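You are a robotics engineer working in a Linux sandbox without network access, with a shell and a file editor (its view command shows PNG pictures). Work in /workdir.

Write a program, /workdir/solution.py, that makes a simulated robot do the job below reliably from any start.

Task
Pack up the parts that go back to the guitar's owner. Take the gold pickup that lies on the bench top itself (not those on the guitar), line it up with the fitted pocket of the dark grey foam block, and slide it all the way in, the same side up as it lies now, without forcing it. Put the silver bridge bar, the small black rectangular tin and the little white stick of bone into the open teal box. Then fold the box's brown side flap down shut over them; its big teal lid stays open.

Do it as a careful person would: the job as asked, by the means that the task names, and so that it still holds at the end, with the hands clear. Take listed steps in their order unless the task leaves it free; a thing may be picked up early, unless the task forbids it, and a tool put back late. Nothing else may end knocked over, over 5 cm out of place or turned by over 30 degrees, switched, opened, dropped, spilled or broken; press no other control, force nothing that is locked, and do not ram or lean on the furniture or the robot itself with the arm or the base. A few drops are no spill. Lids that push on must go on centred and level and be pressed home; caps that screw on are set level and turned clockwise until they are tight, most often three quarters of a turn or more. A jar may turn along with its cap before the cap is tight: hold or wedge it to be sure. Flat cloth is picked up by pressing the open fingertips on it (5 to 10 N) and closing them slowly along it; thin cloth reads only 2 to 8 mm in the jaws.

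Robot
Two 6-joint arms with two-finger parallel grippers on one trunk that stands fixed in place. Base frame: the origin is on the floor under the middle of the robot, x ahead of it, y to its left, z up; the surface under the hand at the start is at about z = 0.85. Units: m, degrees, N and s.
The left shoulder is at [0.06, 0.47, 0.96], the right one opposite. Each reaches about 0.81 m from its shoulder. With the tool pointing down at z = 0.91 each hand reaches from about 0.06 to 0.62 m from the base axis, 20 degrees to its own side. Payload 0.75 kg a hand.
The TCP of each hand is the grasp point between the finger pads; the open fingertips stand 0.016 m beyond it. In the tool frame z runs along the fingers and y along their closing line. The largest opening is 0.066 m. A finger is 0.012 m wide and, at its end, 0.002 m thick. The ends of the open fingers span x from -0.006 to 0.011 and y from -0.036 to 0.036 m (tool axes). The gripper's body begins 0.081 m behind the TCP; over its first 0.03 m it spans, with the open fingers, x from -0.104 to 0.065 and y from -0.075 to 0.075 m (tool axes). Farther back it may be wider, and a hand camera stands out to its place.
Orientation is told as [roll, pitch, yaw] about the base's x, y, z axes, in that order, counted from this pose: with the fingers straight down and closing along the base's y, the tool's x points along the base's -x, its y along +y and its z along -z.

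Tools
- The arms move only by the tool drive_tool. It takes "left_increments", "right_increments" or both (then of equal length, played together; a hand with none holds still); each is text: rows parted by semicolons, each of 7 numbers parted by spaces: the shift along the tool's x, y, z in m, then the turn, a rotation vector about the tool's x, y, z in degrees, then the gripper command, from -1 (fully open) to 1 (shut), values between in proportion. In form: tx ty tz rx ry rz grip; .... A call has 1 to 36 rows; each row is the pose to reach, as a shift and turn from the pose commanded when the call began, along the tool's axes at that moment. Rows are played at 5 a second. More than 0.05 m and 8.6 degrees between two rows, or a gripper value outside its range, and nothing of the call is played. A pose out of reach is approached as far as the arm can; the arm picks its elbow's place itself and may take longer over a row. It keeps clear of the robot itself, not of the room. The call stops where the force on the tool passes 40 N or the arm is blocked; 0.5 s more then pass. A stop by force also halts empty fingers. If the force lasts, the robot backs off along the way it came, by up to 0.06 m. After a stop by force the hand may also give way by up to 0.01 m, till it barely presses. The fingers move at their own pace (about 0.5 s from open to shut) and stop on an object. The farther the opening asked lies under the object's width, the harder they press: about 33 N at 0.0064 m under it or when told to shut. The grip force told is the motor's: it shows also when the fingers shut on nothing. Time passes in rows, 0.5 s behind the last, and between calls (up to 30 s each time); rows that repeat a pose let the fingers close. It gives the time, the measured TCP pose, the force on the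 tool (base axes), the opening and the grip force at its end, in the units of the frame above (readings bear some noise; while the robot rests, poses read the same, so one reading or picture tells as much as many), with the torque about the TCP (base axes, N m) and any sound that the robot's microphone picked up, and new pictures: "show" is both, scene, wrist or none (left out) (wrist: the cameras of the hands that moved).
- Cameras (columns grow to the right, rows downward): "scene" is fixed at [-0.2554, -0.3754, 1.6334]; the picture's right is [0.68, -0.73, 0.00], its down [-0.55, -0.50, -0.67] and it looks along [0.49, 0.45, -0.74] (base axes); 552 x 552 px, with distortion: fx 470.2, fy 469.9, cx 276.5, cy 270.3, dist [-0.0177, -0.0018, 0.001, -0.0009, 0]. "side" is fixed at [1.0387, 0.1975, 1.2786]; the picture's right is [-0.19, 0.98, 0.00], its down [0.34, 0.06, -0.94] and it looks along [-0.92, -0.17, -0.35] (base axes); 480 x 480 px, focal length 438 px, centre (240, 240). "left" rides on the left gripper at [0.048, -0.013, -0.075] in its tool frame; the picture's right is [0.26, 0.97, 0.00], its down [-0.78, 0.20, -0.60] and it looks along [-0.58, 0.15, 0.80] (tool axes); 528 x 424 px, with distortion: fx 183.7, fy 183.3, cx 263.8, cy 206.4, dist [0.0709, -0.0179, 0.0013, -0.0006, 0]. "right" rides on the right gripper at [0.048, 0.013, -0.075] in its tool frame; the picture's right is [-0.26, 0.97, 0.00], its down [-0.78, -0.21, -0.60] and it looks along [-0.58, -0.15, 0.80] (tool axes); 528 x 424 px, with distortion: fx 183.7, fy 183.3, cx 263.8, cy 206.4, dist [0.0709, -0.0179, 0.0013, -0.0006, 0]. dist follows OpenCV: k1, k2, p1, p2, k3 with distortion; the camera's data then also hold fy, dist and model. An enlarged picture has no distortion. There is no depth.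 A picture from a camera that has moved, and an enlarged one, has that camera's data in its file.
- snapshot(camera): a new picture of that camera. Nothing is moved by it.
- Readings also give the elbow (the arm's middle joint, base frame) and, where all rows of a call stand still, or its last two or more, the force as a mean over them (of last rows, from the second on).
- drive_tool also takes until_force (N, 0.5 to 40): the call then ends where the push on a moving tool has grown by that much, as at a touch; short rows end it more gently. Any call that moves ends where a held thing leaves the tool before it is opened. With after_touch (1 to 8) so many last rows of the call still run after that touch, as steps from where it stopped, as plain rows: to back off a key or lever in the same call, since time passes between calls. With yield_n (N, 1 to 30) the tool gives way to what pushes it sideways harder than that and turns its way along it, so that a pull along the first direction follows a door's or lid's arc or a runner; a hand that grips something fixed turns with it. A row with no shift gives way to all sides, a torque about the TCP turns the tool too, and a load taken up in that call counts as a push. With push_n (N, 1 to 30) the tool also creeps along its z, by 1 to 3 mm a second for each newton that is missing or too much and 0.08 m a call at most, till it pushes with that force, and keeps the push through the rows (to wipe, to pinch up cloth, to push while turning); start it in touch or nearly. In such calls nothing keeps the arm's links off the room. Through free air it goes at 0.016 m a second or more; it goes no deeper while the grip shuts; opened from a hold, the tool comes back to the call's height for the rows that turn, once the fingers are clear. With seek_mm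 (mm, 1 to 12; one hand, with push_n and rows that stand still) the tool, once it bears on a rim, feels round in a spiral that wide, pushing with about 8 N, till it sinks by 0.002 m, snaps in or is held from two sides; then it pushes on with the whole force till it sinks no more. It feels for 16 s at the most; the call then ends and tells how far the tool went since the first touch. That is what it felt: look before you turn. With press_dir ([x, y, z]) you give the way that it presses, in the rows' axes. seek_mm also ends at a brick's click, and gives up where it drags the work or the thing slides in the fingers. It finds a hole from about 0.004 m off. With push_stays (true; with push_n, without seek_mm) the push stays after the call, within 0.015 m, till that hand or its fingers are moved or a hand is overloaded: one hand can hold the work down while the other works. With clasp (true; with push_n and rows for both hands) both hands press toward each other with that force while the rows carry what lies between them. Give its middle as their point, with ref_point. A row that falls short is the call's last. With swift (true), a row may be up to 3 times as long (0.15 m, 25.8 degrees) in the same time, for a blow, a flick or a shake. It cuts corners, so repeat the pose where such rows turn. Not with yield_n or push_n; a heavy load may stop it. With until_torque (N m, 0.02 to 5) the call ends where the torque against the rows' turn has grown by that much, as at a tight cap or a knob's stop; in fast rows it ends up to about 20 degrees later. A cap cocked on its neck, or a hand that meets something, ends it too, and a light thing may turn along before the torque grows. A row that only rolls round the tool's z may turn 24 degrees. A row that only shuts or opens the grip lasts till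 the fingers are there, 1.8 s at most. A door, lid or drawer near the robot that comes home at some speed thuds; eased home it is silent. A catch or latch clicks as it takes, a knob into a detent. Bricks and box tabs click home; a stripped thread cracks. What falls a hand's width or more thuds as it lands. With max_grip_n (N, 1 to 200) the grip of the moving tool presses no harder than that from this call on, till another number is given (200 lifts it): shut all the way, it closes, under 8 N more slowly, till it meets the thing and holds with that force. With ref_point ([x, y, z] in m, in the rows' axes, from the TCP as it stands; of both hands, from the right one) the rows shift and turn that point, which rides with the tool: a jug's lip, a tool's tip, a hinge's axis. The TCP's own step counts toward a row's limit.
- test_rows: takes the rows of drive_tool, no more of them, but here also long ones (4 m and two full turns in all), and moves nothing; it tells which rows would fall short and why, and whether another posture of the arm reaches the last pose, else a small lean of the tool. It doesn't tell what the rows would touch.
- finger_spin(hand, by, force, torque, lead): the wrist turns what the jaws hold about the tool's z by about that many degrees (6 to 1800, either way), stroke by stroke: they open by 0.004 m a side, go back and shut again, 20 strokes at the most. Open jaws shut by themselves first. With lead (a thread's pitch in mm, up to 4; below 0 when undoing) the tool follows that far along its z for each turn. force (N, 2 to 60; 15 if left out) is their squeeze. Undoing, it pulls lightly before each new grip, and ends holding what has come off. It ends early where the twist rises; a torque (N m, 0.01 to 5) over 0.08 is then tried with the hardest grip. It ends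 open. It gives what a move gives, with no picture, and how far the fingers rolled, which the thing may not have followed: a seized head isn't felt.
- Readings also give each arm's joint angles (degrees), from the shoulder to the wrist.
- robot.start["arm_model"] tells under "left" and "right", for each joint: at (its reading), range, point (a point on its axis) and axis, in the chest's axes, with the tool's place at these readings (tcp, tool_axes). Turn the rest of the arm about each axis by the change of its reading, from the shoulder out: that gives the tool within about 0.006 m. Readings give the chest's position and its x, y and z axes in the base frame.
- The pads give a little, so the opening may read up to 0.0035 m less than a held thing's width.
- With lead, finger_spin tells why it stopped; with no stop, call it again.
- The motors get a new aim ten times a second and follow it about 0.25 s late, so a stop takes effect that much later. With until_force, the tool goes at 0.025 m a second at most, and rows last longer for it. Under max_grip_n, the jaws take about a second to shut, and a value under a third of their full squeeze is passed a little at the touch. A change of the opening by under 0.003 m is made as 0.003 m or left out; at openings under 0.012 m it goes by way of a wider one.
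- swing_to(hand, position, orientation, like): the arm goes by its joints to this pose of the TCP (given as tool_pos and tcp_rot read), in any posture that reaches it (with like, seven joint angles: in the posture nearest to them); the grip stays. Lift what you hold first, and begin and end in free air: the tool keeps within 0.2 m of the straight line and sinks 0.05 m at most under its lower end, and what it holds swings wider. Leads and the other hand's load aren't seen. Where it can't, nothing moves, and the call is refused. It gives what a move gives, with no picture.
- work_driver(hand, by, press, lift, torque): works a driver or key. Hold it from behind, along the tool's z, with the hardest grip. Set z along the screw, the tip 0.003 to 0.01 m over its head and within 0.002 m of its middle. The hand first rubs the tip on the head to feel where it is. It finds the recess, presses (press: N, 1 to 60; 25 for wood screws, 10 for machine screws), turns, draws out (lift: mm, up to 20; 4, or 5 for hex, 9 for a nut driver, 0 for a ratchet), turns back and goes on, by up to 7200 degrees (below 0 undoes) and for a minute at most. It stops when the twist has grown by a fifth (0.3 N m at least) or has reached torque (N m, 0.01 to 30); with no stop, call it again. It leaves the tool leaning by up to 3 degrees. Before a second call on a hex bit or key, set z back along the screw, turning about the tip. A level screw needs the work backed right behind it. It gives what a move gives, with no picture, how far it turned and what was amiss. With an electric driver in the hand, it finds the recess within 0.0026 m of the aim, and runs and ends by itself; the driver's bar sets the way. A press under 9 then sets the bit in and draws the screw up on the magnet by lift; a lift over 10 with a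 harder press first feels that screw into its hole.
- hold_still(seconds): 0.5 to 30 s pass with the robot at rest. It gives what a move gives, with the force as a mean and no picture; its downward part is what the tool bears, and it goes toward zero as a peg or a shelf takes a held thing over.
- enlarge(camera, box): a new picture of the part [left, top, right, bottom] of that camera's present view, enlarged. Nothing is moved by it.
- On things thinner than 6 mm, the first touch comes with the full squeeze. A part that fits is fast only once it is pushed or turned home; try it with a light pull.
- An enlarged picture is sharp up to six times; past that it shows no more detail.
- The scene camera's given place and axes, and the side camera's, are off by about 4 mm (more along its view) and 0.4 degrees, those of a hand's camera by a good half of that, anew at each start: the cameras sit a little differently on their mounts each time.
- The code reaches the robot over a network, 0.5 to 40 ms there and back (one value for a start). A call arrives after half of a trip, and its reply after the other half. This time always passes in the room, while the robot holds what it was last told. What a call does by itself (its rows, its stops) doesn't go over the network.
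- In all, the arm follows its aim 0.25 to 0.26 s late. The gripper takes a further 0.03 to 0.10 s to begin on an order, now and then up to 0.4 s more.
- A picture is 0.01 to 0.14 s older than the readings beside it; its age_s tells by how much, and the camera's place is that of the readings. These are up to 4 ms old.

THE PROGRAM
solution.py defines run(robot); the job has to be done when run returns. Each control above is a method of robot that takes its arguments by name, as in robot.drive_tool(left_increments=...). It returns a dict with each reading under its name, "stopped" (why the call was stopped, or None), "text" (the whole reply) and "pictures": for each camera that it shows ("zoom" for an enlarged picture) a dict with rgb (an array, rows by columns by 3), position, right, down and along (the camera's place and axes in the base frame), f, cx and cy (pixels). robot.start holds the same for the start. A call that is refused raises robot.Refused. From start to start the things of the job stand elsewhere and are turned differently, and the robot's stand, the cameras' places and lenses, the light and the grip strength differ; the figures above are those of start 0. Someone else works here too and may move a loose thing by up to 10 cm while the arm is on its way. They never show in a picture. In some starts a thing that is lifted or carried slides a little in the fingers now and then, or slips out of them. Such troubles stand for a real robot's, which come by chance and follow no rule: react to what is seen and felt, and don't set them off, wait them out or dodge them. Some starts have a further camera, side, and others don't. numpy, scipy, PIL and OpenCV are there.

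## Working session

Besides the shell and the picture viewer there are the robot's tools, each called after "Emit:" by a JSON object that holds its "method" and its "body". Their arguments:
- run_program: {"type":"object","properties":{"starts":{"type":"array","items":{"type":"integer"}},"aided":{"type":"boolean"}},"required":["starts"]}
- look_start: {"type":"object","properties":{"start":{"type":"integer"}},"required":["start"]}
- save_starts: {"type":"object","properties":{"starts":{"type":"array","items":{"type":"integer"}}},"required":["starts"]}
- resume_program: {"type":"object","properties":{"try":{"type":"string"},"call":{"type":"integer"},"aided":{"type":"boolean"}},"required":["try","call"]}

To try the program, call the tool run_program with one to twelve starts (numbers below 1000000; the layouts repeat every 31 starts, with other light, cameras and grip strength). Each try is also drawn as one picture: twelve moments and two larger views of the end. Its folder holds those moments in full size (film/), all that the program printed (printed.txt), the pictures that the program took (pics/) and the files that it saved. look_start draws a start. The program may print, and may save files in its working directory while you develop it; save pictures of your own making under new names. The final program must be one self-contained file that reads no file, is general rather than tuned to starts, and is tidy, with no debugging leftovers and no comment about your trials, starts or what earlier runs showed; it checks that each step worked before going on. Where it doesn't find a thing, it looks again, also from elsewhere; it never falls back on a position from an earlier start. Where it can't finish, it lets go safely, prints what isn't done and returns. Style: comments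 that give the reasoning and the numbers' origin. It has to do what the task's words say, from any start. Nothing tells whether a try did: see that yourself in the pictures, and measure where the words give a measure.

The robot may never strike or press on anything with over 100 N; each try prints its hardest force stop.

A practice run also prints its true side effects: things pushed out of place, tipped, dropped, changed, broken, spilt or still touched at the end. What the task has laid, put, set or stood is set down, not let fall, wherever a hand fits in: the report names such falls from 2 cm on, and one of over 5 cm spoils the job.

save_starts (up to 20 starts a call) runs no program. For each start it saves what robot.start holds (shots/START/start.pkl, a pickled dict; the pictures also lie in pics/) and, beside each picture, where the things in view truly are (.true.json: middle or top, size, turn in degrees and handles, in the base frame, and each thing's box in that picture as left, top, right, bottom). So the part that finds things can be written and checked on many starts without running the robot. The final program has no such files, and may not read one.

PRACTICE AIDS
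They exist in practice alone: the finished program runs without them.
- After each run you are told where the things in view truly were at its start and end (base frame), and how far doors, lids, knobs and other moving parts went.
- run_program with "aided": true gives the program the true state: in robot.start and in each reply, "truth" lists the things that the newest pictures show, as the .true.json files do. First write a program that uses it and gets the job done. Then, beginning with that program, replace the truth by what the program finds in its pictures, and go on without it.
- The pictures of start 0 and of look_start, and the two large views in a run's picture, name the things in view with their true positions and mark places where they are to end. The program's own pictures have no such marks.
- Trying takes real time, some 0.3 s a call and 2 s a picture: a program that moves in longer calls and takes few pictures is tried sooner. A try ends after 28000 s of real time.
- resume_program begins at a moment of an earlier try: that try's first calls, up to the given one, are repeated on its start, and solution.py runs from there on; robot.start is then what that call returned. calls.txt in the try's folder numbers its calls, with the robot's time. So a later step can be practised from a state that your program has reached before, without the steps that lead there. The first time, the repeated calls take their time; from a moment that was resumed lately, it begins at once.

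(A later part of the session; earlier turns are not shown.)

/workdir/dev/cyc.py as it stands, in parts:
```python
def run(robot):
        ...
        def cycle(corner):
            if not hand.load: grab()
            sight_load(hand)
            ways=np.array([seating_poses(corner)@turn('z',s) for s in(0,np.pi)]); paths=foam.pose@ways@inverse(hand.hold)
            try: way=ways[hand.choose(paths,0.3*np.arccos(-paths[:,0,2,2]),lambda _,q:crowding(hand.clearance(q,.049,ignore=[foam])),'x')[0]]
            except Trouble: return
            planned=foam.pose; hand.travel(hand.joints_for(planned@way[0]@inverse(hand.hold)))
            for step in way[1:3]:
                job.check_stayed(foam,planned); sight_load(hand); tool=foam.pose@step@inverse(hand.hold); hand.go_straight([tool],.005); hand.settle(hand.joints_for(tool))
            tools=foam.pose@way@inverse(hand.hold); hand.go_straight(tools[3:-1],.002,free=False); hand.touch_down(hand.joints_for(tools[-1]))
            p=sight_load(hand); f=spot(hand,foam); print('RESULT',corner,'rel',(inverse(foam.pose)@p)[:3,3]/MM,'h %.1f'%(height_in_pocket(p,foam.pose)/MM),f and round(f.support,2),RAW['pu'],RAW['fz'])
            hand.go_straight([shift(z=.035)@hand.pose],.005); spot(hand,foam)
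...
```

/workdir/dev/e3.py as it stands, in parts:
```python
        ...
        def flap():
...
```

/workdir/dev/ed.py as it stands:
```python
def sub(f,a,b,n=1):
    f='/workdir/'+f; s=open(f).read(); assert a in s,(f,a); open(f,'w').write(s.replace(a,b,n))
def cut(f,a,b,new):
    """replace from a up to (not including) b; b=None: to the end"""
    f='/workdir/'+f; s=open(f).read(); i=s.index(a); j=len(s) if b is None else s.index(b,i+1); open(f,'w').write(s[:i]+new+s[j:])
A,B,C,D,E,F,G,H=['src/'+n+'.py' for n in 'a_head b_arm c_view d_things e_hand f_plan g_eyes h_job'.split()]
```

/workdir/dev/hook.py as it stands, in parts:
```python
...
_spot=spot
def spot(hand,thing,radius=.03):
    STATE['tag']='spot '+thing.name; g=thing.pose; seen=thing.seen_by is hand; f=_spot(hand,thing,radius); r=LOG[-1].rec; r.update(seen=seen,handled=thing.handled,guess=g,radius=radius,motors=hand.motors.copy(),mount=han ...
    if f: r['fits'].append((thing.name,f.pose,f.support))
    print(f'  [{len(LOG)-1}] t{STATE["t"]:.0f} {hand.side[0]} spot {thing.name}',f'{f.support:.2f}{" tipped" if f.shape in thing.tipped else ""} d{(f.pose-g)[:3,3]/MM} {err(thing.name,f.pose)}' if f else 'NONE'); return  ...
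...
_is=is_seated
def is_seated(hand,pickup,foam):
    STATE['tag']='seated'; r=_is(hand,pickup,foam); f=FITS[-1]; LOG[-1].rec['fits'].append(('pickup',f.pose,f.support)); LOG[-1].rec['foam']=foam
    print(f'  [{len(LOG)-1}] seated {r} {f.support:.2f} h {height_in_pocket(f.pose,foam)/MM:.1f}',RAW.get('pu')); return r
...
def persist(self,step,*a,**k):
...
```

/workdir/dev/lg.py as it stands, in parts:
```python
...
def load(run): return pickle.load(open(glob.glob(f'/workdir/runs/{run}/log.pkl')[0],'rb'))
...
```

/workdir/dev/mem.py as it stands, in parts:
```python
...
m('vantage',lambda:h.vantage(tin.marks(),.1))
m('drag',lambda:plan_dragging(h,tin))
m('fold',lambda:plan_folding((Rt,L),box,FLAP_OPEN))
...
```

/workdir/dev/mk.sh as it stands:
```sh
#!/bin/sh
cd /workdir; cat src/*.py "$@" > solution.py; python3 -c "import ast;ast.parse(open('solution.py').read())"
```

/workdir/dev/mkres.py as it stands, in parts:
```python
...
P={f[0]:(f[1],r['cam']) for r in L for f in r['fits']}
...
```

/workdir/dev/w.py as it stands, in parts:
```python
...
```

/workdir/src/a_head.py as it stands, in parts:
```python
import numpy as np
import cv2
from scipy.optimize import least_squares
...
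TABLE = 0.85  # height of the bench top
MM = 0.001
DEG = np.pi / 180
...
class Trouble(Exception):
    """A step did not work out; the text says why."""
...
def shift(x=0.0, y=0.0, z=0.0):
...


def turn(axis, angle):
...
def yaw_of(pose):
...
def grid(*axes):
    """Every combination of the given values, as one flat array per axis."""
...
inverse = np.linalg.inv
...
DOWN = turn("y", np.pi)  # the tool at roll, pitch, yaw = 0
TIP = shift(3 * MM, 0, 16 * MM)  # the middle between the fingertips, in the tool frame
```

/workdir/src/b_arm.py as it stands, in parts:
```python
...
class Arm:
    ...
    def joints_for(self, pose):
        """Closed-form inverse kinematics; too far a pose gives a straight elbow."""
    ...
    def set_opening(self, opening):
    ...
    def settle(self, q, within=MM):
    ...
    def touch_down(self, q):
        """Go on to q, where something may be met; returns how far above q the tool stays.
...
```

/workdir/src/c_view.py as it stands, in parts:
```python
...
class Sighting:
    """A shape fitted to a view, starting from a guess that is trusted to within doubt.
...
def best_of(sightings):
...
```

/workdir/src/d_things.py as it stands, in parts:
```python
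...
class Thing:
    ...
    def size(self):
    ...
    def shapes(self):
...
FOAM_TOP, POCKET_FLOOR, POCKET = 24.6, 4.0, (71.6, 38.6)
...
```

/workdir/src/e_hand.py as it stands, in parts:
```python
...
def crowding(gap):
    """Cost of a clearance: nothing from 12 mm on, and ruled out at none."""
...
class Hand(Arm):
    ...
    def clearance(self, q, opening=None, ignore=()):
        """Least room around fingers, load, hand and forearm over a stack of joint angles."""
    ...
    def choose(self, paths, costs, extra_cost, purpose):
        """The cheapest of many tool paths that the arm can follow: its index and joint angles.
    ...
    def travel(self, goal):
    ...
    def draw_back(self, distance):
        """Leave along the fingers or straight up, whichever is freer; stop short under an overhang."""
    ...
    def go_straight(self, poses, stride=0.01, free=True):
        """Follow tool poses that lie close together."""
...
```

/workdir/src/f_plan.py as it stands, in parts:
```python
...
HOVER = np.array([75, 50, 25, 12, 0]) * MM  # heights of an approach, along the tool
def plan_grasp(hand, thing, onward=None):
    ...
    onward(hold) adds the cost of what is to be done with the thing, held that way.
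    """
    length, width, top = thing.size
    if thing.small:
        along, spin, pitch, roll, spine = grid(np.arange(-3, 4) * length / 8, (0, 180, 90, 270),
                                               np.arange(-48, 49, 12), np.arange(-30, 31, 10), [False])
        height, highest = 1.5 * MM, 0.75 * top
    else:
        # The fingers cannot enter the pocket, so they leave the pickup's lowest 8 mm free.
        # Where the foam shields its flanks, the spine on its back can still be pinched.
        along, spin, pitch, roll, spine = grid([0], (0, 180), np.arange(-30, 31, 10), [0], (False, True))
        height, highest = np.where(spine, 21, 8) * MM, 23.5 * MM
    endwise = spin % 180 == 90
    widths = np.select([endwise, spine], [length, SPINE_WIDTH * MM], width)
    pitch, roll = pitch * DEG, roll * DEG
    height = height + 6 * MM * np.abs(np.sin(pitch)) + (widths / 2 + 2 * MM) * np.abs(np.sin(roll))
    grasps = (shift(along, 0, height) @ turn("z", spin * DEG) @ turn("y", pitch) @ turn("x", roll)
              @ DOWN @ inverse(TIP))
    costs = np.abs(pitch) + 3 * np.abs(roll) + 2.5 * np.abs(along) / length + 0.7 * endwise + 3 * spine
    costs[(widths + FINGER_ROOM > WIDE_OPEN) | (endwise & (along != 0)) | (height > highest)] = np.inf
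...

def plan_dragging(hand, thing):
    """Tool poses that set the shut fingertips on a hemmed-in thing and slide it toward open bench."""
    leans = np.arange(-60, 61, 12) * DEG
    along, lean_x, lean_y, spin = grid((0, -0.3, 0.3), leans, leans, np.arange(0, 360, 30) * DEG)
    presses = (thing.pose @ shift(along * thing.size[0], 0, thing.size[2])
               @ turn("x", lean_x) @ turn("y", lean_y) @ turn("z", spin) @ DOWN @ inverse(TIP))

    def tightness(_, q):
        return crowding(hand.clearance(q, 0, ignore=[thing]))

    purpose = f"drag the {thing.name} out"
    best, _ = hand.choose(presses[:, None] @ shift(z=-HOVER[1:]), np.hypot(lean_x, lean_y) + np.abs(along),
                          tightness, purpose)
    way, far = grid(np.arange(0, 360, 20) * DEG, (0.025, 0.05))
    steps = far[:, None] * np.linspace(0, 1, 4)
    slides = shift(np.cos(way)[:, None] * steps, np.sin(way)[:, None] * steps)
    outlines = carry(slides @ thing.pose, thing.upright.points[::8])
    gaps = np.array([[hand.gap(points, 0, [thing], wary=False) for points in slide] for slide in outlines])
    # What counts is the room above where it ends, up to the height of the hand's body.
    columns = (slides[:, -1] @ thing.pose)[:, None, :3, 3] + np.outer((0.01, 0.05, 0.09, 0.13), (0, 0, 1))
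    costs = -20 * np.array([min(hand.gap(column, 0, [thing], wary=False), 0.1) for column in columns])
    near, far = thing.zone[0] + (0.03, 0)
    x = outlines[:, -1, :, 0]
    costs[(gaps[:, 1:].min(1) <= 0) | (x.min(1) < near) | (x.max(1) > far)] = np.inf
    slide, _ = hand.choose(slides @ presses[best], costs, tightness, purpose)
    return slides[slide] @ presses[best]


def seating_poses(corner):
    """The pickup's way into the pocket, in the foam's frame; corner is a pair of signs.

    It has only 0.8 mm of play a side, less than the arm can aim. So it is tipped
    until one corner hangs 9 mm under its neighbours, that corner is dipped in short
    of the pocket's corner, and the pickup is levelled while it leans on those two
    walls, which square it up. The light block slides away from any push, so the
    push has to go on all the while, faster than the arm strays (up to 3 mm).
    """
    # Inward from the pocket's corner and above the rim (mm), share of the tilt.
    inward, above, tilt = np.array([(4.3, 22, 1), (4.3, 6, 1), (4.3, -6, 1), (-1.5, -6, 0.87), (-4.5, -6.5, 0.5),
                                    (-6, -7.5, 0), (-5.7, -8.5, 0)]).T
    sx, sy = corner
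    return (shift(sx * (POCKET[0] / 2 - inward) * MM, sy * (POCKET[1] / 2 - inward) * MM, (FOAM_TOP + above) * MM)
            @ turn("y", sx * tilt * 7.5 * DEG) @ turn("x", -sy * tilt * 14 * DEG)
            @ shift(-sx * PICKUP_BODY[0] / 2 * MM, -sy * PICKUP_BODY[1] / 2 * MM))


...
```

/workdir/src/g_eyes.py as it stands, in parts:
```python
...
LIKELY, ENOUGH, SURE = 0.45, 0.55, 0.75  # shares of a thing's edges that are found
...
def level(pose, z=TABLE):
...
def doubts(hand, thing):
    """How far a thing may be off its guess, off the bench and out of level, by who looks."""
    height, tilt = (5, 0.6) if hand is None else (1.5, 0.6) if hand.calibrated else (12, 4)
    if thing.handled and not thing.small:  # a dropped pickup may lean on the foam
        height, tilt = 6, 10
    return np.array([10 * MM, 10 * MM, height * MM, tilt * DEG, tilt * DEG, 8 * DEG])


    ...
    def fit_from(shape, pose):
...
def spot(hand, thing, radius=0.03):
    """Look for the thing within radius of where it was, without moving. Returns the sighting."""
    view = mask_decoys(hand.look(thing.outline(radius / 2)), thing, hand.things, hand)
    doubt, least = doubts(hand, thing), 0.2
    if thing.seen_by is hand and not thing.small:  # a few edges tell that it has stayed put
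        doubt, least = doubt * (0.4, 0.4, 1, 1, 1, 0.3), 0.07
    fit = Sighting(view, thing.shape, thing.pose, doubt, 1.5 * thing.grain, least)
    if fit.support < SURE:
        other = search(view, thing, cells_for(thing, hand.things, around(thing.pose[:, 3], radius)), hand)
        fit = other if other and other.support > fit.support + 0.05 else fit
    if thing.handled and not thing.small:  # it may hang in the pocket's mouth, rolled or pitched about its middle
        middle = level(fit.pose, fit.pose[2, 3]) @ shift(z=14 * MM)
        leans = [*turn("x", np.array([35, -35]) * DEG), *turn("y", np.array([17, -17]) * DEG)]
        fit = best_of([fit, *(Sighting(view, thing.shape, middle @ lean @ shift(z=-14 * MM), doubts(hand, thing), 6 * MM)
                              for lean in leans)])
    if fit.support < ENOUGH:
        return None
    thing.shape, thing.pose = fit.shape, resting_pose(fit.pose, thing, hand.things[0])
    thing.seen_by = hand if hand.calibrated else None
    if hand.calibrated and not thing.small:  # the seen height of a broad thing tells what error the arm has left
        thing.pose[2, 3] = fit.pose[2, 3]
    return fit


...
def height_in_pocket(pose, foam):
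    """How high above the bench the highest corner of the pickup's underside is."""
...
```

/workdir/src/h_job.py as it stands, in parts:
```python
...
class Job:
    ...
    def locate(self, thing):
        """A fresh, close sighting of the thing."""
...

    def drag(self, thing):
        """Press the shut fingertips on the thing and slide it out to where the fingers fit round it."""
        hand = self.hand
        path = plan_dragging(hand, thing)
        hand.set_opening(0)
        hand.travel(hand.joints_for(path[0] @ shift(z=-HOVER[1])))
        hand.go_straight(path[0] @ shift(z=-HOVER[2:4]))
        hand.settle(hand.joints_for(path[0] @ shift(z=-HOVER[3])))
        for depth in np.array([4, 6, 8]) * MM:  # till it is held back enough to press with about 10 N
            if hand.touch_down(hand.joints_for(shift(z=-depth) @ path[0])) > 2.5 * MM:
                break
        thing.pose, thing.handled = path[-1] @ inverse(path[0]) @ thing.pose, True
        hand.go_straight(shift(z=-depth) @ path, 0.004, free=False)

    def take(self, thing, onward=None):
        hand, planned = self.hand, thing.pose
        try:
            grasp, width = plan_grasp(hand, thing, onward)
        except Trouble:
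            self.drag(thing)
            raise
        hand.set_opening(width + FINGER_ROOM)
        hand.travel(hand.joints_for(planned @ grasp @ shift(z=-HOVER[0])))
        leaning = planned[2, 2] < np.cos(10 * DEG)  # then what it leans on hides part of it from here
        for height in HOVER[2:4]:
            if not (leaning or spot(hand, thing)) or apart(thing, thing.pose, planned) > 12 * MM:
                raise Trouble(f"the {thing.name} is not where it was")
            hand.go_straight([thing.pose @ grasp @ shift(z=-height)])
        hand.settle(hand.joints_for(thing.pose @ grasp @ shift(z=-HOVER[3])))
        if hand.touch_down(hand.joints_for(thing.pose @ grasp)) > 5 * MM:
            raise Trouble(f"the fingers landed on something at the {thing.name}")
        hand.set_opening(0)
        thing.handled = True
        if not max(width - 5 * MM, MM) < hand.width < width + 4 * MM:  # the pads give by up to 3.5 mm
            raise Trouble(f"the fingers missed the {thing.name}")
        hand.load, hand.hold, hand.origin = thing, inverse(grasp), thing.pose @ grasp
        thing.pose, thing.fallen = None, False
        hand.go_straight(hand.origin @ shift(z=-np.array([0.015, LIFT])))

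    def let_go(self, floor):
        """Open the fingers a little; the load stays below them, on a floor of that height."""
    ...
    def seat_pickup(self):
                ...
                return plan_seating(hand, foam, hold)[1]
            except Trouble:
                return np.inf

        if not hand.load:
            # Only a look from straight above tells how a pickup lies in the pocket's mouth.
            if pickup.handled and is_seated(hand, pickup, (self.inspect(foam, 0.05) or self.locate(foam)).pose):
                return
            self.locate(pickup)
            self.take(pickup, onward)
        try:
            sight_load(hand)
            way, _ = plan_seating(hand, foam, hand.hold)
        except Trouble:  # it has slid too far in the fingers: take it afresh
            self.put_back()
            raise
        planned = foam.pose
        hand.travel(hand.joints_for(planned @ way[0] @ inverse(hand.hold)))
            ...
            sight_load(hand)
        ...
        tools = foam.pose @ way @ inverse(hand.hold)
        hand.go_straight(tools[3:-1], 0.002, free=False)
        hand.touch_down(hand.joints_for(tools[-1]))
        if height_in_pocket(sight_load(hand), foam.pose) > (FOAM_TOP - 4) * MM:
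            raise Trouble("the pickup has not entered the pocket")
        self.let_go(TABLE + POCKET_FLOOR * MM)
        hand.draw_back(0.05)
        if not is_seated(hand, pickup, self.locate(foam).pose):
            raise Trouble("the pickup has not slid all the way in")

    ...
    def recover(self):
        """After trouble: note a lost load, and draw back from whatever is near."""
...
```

```bash
cd /workdir/dev && python3 - <<'E'
from ed import *
sub(F,"np.where(spine, 21, 8) * MM","np.where(spine, 21, 9) * MM")
sub(F,"lowest 8 mm free","lowest 9 mm free")
sub(F,"(-6, -7.5, 0), (-5.7, -8.5, 0)","(-6, -7, 0), (-5.7, -7.5, 0)")
cut(F,'def plan_dragging','    way, far = grid','''def plan_pressing(hand, thing):
    """The tool pose that sets the shut fingertips on the thing's top."""
    leans = np.arange(-60, 61, 12) * DEG
    along, lean_x, lean_y, spin = grid((0, -0.3, 0.3), leans, leans, np.arange(0, 360, 30) * DEG)
    presses = (thing.pose @ shift(along * thing.size[0], 0, thing.size[2])
               @ turn("x", lean_x) @ turn("y", lean_y) @ turn("z", spin) @ DOWN @ inverse(TIP))
    best, _ = hand.choose(presses[:, None] @ shift(z=-HOVER[1:]), np.hypot(lean_x, lean_y) + np.abs(along),
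                          lambda _, q: crowding(hand.clearance(q, 0, ignore=[thing])), f"touch the {thing.name}")
    return presses[best]


def plan_dragging(hand, thing, press):
    """Tool poses from press on that slide a hemmed-in thing toward open bench."""
''')
cut(F,'    slide, _ = hand.choose(slides','def seating_poses','''    best, _ = hand.choose(slides @ press, costs, lambda _, q: crowding(hand.clearance(q, 0, ignore=[thing])),
                          f"drag the {thing.name} out")
    return slides[best] @ press


''')
cut(H,'    def drag(','    def take(','''    def press(self, tool):
        """Bring the shut fingertips to the tool pose and on down till they press lightly. Returns the depth."""
        hand = self.hand
        hand.set_opening(0)
        hand.travel(hand.joints_for(tool @ shift(z=-HOVER[1])))
        hand.go_straight(tool @ shift(z=-HOVER[2:4]))
        hand.settle(hand.joints_for(tool @ shift(z=-HOVER[3])))
        for depth in np.arange(4, 25, 2) * MM:
            if hand.touch_down(hand.joints_for(shift(z=-depth) @ tool)) > 2.5 * MM:  # about 10 N
                break
        return depth

    def drag(self, thing):
        """Press on the thing and slide it out to where the fingers fit round it."""
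        hand = self.hand
        path = plan_dragging(hand, thing, plan_pressing(hand, thing))
        depth = self.press(path[0])
        thing.pose, thing.handled = path[-1] @ inverse(path[0]) @ thing.pose, True
        hand.go_straight(shift(z=-depth) @ path, 0.004, free=False)

''')
sub(H,'''            self.locate(pickup)
            self.take(pickup, onward)
''','''            self.locate(pickup)
            if is_entered(pickup.pose, foam.pose):
                self.press(plan_pressing(hand, pickup))
                raise Trouble("the pickup had stuck on its way down the pocket")
            self.take(pickup, onward)
''')
cut(H,"        hand.go_straight(tools[3:-1]","        hand.draw_back(0.05)",'''        try:
            hand.go_straight(tools[3:-1], 0.002, free=False)
            hand.touch_down(hand.joints_for(tools[-1]))
        finally:  # drawn out again, the pickup could lift the block with it
            self.let_go(TABLE + POCKET_FLOOR * MM)
        foam.pose = foam.pose @ shift(*way[-1, :2, 3])
''')
sub(G,'''def is_seated(''','''def is_entered(pose, foam):
    """Whether a pickup at that pose stands level in the pocket, with its whole underside below the rim."""
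    within = inverse(foam) @ pose
    square = np.abs(within[:2, 3]).max() < 5 * MM and abs(within[0, 0]) > 0.99 and within[2, 2] > 0.99
    return square and height_in_pocket(pose, foam) < (FOAM_TOP - 2) * MM


def is_seated(''')
E
cd /workdir; cat > tmp/body.py <<'E'
job.hand=left; pickup.handled=True; left.opening=0; left.load=pickup; left.hold=inverse(left.pose)@P['pickup'][0]; pickup.pose=None
job.let_go(TABLE+POCKET_FLOOR*MM); left.draw_back(.05)
print(is_seated(left,pickup,job.locate(foam).pose))
job.locate(pickup); print('entered',is_entered(pickup.pose,foam.pose)); print('depth',job.press(plan_pressing(left,pickup))); job.recover()
job.persist(job.seat_pickup,tries=3)
E
python3 dev/mkres.py 031_start116 90 @tmp/body.py && dev/mk.sh dev/hook.py dev/res.py && echo ok
```

```text
ok
```

Emit:
{"method": "resume_program", "body": {"try": "031_start116", "call": 90, "aided": true}}

```text
start 116: the program ran to its end; ended at 161 s after 21 calls; force stops 0; side effects: none; picture: runs/032_start116/film.png
truly, at the start (base frame, m): new neck pickup middle [0.249, 0.351, 0.865], turned -108.0 degrees; foam tray pocket top [0.334, 0.158, 0.854], turned 29.0 degrees; nickel guitar bridge middle [0.336, -0.153, 0.857], turned -97.0 degrees; pickup box top [0.351, -0.003, 0.853], turned 93.0 degrees; pick tin middle [0.433, -0.291, 0.854], turned 119.0 degrees; bone nut blank middle [0.38, -0.391, 0.854], turned -78.0 degrees; box flap middle [0.356, -0.085, 0.932], turned to 126.0 degrees (shut 0.0, open 170.0); box lid middle [0.249, -0.008, 0.974], turned to 118.2 degrees (shut 0.0, open 175.0); foam tray middle [0.331, 0.161, 0.862], turned 29.0 degrees; pickup box middle [0.351, -0.003, 0.878], turned 93.0 degrees; pick tin lid middle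 [0.433, -0.291, 0.86], turned to -0.0 degrees (shut 0.0, open 120.0); gold control knob middle [0.498, 0.172, 0.857], turned -90.0 degrees; guitar pick middle [0.496, -0.25, 0.851], turned -80.0 degrees; gold control knob middle [0.52, 0.21, 0.857], turned -90.0 degrees; guitar pick middle [0.496, -0.321, 0.851], turned 40.0 degrees; gold control knob middle [0.502, -0.065, 0.857], turned -90.0 degrees
truly, at the end (base frame, m): new neck pickup middle [0.34, 0.156, 0.869], turned 31.0 degrees; foam tray pocket top [0.34, 0.156, 0.854], turned 31.0 degrees; nickel guitar bridge middle [0.336, -0.153, 0.857], turned -97.0 degrees; pickup box top [0.351, -0.003, 0.853], turned 93.0 degrees; pick tin middle [0.433, -0.291, 0.854], turned 119.0 degrees; bone nut blank middle [0.38, -0.391, 0.854], turned -78.0 degrees; box flap middle [0.356, -0.085, 0.932], turned to 126.0 degrees (shut 0.0, open 170.0); foam tray middle [0.338, 0.159, 0.862], turned 31.0 degrees; box lid middle [0.249, -0.008, 0.974], turned to 118.2 degrees (shut 0.0, open 175.0); pickup box middle [0.351, -0.003, 0.878], turned 93.0 degrees; gold control knob middle [0.498, 0.172, 0.857], turned -90.0 degrees; gold control knob middle [0.52, 0.21, 0.857], turned -90.0 degrees; gold control knob middle [0.535, 0.28, 0.857], turned -90.0 degrees; gold control knob middle [0.502, -0.065, 0.857], turned -90.0 degrees; neck tone pot shaft middle [0.652, 0.182, 0.932], turned to 95.0 degrees (shut 0.0, open 300.0); tone link middle [0.647, 0.147, 0.905]
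truly, parts that move: box flap turns from 0 (shut) to 170 (open) degrees: 126 at the start, 126 to 126 on the way, 126 at the end; box lid turns from 0 (shut) to 175 (open) degrees: 118.2 at the start, 118.2 to 118.2 on the way, 118.2 at the end; pick tin lid turns from 0 (shut) to 120 (open) degrees: -0 at the start, -0 to -0 on the way, -0 at the end; neck tone pot shaft turns from 0 (shut) to 300 (open) degrees: 95 at the start, 95 to 95 on the way, 95 at the end
  [0] t136 l spot foam block 0.69 d[1.7 0.7 0.8] err [-8.6 -3.9  0.8] yaw 0.9
  [1] seated True 0.93 h 5.0 ([0.854, 0.884], 0)
True
  [2] t136 l spot pickup 0.92 d[-0.7  1.6  0.3] err [-9.4 -3.1  4.3] yaw 0.5
entered True
  grip 0.0
  touch miss [-0.1  0.  -1.1] F [3.6, -3.9, 9.8]
  touch miss [-0.2  0.6 -1.8] F [6.1, -7.5, 17.1]
  touch miss [-0.6  1.  -3.7] F [-0.2, -2.5, 17.3]
depth 0.008
== seat_pickup [] t 156.6 cpu 2
  [3] t160 l spot foam block 0.73 d[0.2 0.7 1. ] err [-8.4 -3.1  1.8] yaw 0.7
  [4] seated True 0.86 h 4.0 ([0.854, 0.884], 0)
END {'pu': ([0.854, 0.884], 0), 'fz': 0.854, 'box flap': 126.0, 'box lid': 118.2} t 160.1
```

```bash
cd /workdir && awk 'length>118{print FILENAME":"FNR": "length": "$0}' src/*.py; python3 -m pyflakes --version 2>/dev/null; cat src/*.py > tmp/s.py; python3 - <<'E'
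import ast,re,collections
s=open('/workdir/tmp/s.py').read(); t=ast.parse(s)
names=collections.Counter(re.findall(r'[A-Za-z_][A-Za-z_0-9]*',s))
defs=[n.name for n in ast.walk(t) if isinstance(n,(ast.FunctionDef,ast.ClassDef))]+[n.id for n in ast.walk(t) if isinstance(n,ast.Name) and isinstance(n.ctx,ast.Store)]+[n.attr for n in ast.walk(t) if isinstance(n,ast.Attribute) and isinstance(n.ctx,ast.Store)]+[a.arg for n in ast.walk(t) if isinstance(n,ast.arguments) for a in n.args]
print([d for d in set(defs) if names[d]<2])
E
sed -n '/def seat_pickup/,/def pack/p' src/h_job.py
```

```text
src/e_hand.py:143: 121:         q = np.concatenate([self.joints_for(paths[k:k + 1000]) for k in range(0, len(paths) + 1, 1000)])  # spares memory
src/f_plan.py:125: 120:     costs = (20 * np.hypot(x - slot[0, 3], y - slot[1, 3]) + 10 * hand.load.size[0] * np.abs(np.sin(yaw - yaw_of(slot)))
src/g_eyes.py:89: 119:     return best_of([best, *(fit_from(shape, best.guess @ shift(*step)) for step in steps for shape in thing.shapes())])
src/g_eyes.py:112: 121:         fit = best_of([fit, *(Sighting(view, thing.shape, middle @ lean @ shift(z=-14 * MM), doubts(hand, thing), 6 * MM)
src/g_eyes.py:130: 122:     covariance = fit.covariance + np.diag(np.repeat([0.5 * MM, 0.2 * DEG], 3) ** 2 + (0, 0, 0, share ** 2, share ** 2, 0))
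[]
    def seat_pickup(self):
        hand, foam, pickup = self.use(self.left), self.foam, self.pickup

        def onward(hold):
            try:
                return plan_seating(hand, foam, hold)[1]
            except Trouble:
                return np.inf

        if not hand.load:
            # Only a look from straight above tells how a pickup lies in the pocket's mouth.
            if pickup.handled and is_seated(hand, pickup, (self.inspect(foam, 0.05) or self.locate(foam)).pose):
                return
            self.locate(pickup)
            if is_entered(pickup.pose, foam.pose):
                self.press(plan_pressing(hand, pickup))
                raise Trouble("the pickup had stuck on its way down the pocket")
            self.take(pickup, onward)
        try:
            sight_load(hand)
            way, _ = plan_seating(hand, foam, hand.hold)
        except Trouble:  # it has slid too far in the fingers: take it afresh
            self.put_back()
            raise
        planned = foam.pose
        hand.travel(hand.joints_for(planned @ way[0] @ inverse(hand.hold)))
        for step in way[1:3]:  # the camera sees pocket and pickup together, so its own errors cancel
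            self.check_stayed(foam, planned)
            sight_load(hand)
            tool = foam.pose @ step @ inverse(hand.hold)
            hand.go_straight([tool], 0.005)
            hand.settle(hand.joints_for(tool))
        tools = foam.pose @ way @ inverse(hand.hold)
        try:
            hand.go_straight(tools[3:-1], 0.002, free=False)
            hand.touch_down(hand.joints_for(tools[-1]))
        finally:  # drawn out again, the pickup could lift the block with it
            self.let_go(TABLE + POCKET_FLOOR * MM)
        foam.pose = foam.pose @ shift(*way[-1, :2, 3])
        hand.draw_back(0.05)
        if not is_seated(hand, pickup, self.locate(foam).pose):
            raise Trouble("the pickup has not slid all the way in")

    def pack(self, part):
```

```bash
cd /workdir/dev && python3 - <<'E'
from ed import *
sub(A,'import numpy as np\n','''"""Seat the gold pickup in the foam, pack bridge, tin and bone into the box, and fold its flap shut.

Each thing is found by fitting the edges of its known shape to pictures: roughly with
the fixed cameras, then closely with a hand's camera, and once more on the way to it,
since someone may have moved it. The motors misread the arms by some degrees, so each
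arm is first calibrated from several looks at the things themselves. The left hand
seats the pickup, the right hand packs the box, and whichever has more room folds the
flap. Every step ends with a look at its result and is repeated if it did not work.
"""

import numpy as np
''')
sub(E,'''        q = np.concatenate([self.joints_for(paths[k:k + 1000]) for k in range(0, len(paths) + 1, 1000)])  # spares memory
''','''        batches = np.array_split(paths, len(paths) // 1000 + 1)  # to spare memory
        q = np.concatenate([self.joints_for(batch) for batch in batches])
''')
sub(F,'''    costs = (20 * np.hypot(x - slot[0, 3], y - slot[1, 3]) + 10 * hand.load.size[0] * np.abs(np.sin(yaw - yaw_of(slot)))
             + 25 * drop + 0.3 * np.hypot(lean_x, lean_y))
''','''    askew = hand.load.size[0] / 2 * np.abs(np.sin(yaw - yaw_of(slot)))  # how far its ends stray
    costs = 20 * (np.hypot(x - slot[0, 3], y - slot[1, 3]) + askew) + 25 * drop + 0.3 * np.hypot(lean_x, lean_y)
''')
sub(G,'''    return best_of([best, *(fit_from(shape, best.guess @ shift(*step)) for step in steps for shape in thing.shapes())])
''','''    others = [fit_from(shape, best.guess @ shift(*step)) for step in steps for shape in thing.shapes()]
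    return best_of([best, *others])
''')
cut(G,"    if thing.handled and not thing.small:  # it may hang","    if fit.support < ENOUGH:\n        return None\n    thing.shape",'''    if thing.handled and not thing.small:
        fit = best_of([fit, *(Sighting(view, thing.shape, pose, doubts(hand, thing), 6 * MM)
                              for pose in wedged_poses(fit.pose))])
''')
sub(G,'def spot(','''def wedged_poses(pose):
    """How the pickup can hang in the pocket's mouth: rolled or pitched about its middle, 14 mm up."""
    leans = np.concatenate([turn("x", np.array([35, -35]) * DEG), turn("y", np.array([17, -17]) * DEG)])
    return level(pose, pose[2, 3]) @ shift(z=14 * MM) @ leans @ shift(z=-14 * MM)


def spot(''')
sub(G,'''    covariance = fit.covariance + np.diag(np.repeat([0.5 * MM, 0.2 * DEG], 3) ** 2 + (0, 0, 0, share ** 2, share ** 2, 0))
    covariance[:3, :3] += np.outer(eye, eye) * share ** 2
''','''    covariance = fit.covariance + np.diag(np.repeat([0.5 * MM, 0.2 * DEG], 3) ** 2)
    covariance[:3, :3] += np.outer(eye, eye) * share ** 2
    covariance[3:5, 3:5] += np.eye(2) * share ** 2
''')
E
cd /workdir; awk 'length>116{print FILENAME":"FNR": "length}' src/*.py; OMP_NUM_THREADS=1 python3 dev/mem.py | grep -E "place|rss|drag|Error"; sed -i "s/plan_dragging(h,tin)/plan_dragging(h,tin,plan_pressing(h,tin))/" dev/mem.py; OMP_NUM_THREADS=1 python3 dev/mem.py | grep -E "place|rss|drag|Error"; dev/mk.sh dev/hook.py && echo built
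```

```text
src/g_eyes.py:63: 118
base rss 110.16
base rss 110.372
drag           7 MB 0.1 s
place          70 MB 0.8 s
place          121 MB 0.8 s
place          162 MB 0.6 s
rss 282.28
builtTraceback (most recent call last):
  File "/workdir/dev/mem.py", line 13, in <module>
    m('drag',lambda:plan_dragging(h,tin))
    ~^^^^^^^^^^^^^^^^^^^^^^^^^^^^^^^^^^^^
  File "/workdir/dev/mem.py", line 11, in m
    tracemalloc.reset_peak(); t=time.process_time(); r=f(); print(n.ljust(14),f'{tracemalloc.get_traced_memory()[1]/1e6:.0f} MB {time.process_time()-t:.1f} s'); return r
                                                       ~^^
  File "/workdir/dev/mem.py", line 13, in <lambda>
    m('drag',lambda:plan_dragging(h,tin))
                    ~~~~~~~~~~~~~^^^^^^^
TypeError: plan_dragging() missing 1 required positional argument: 'press'
```

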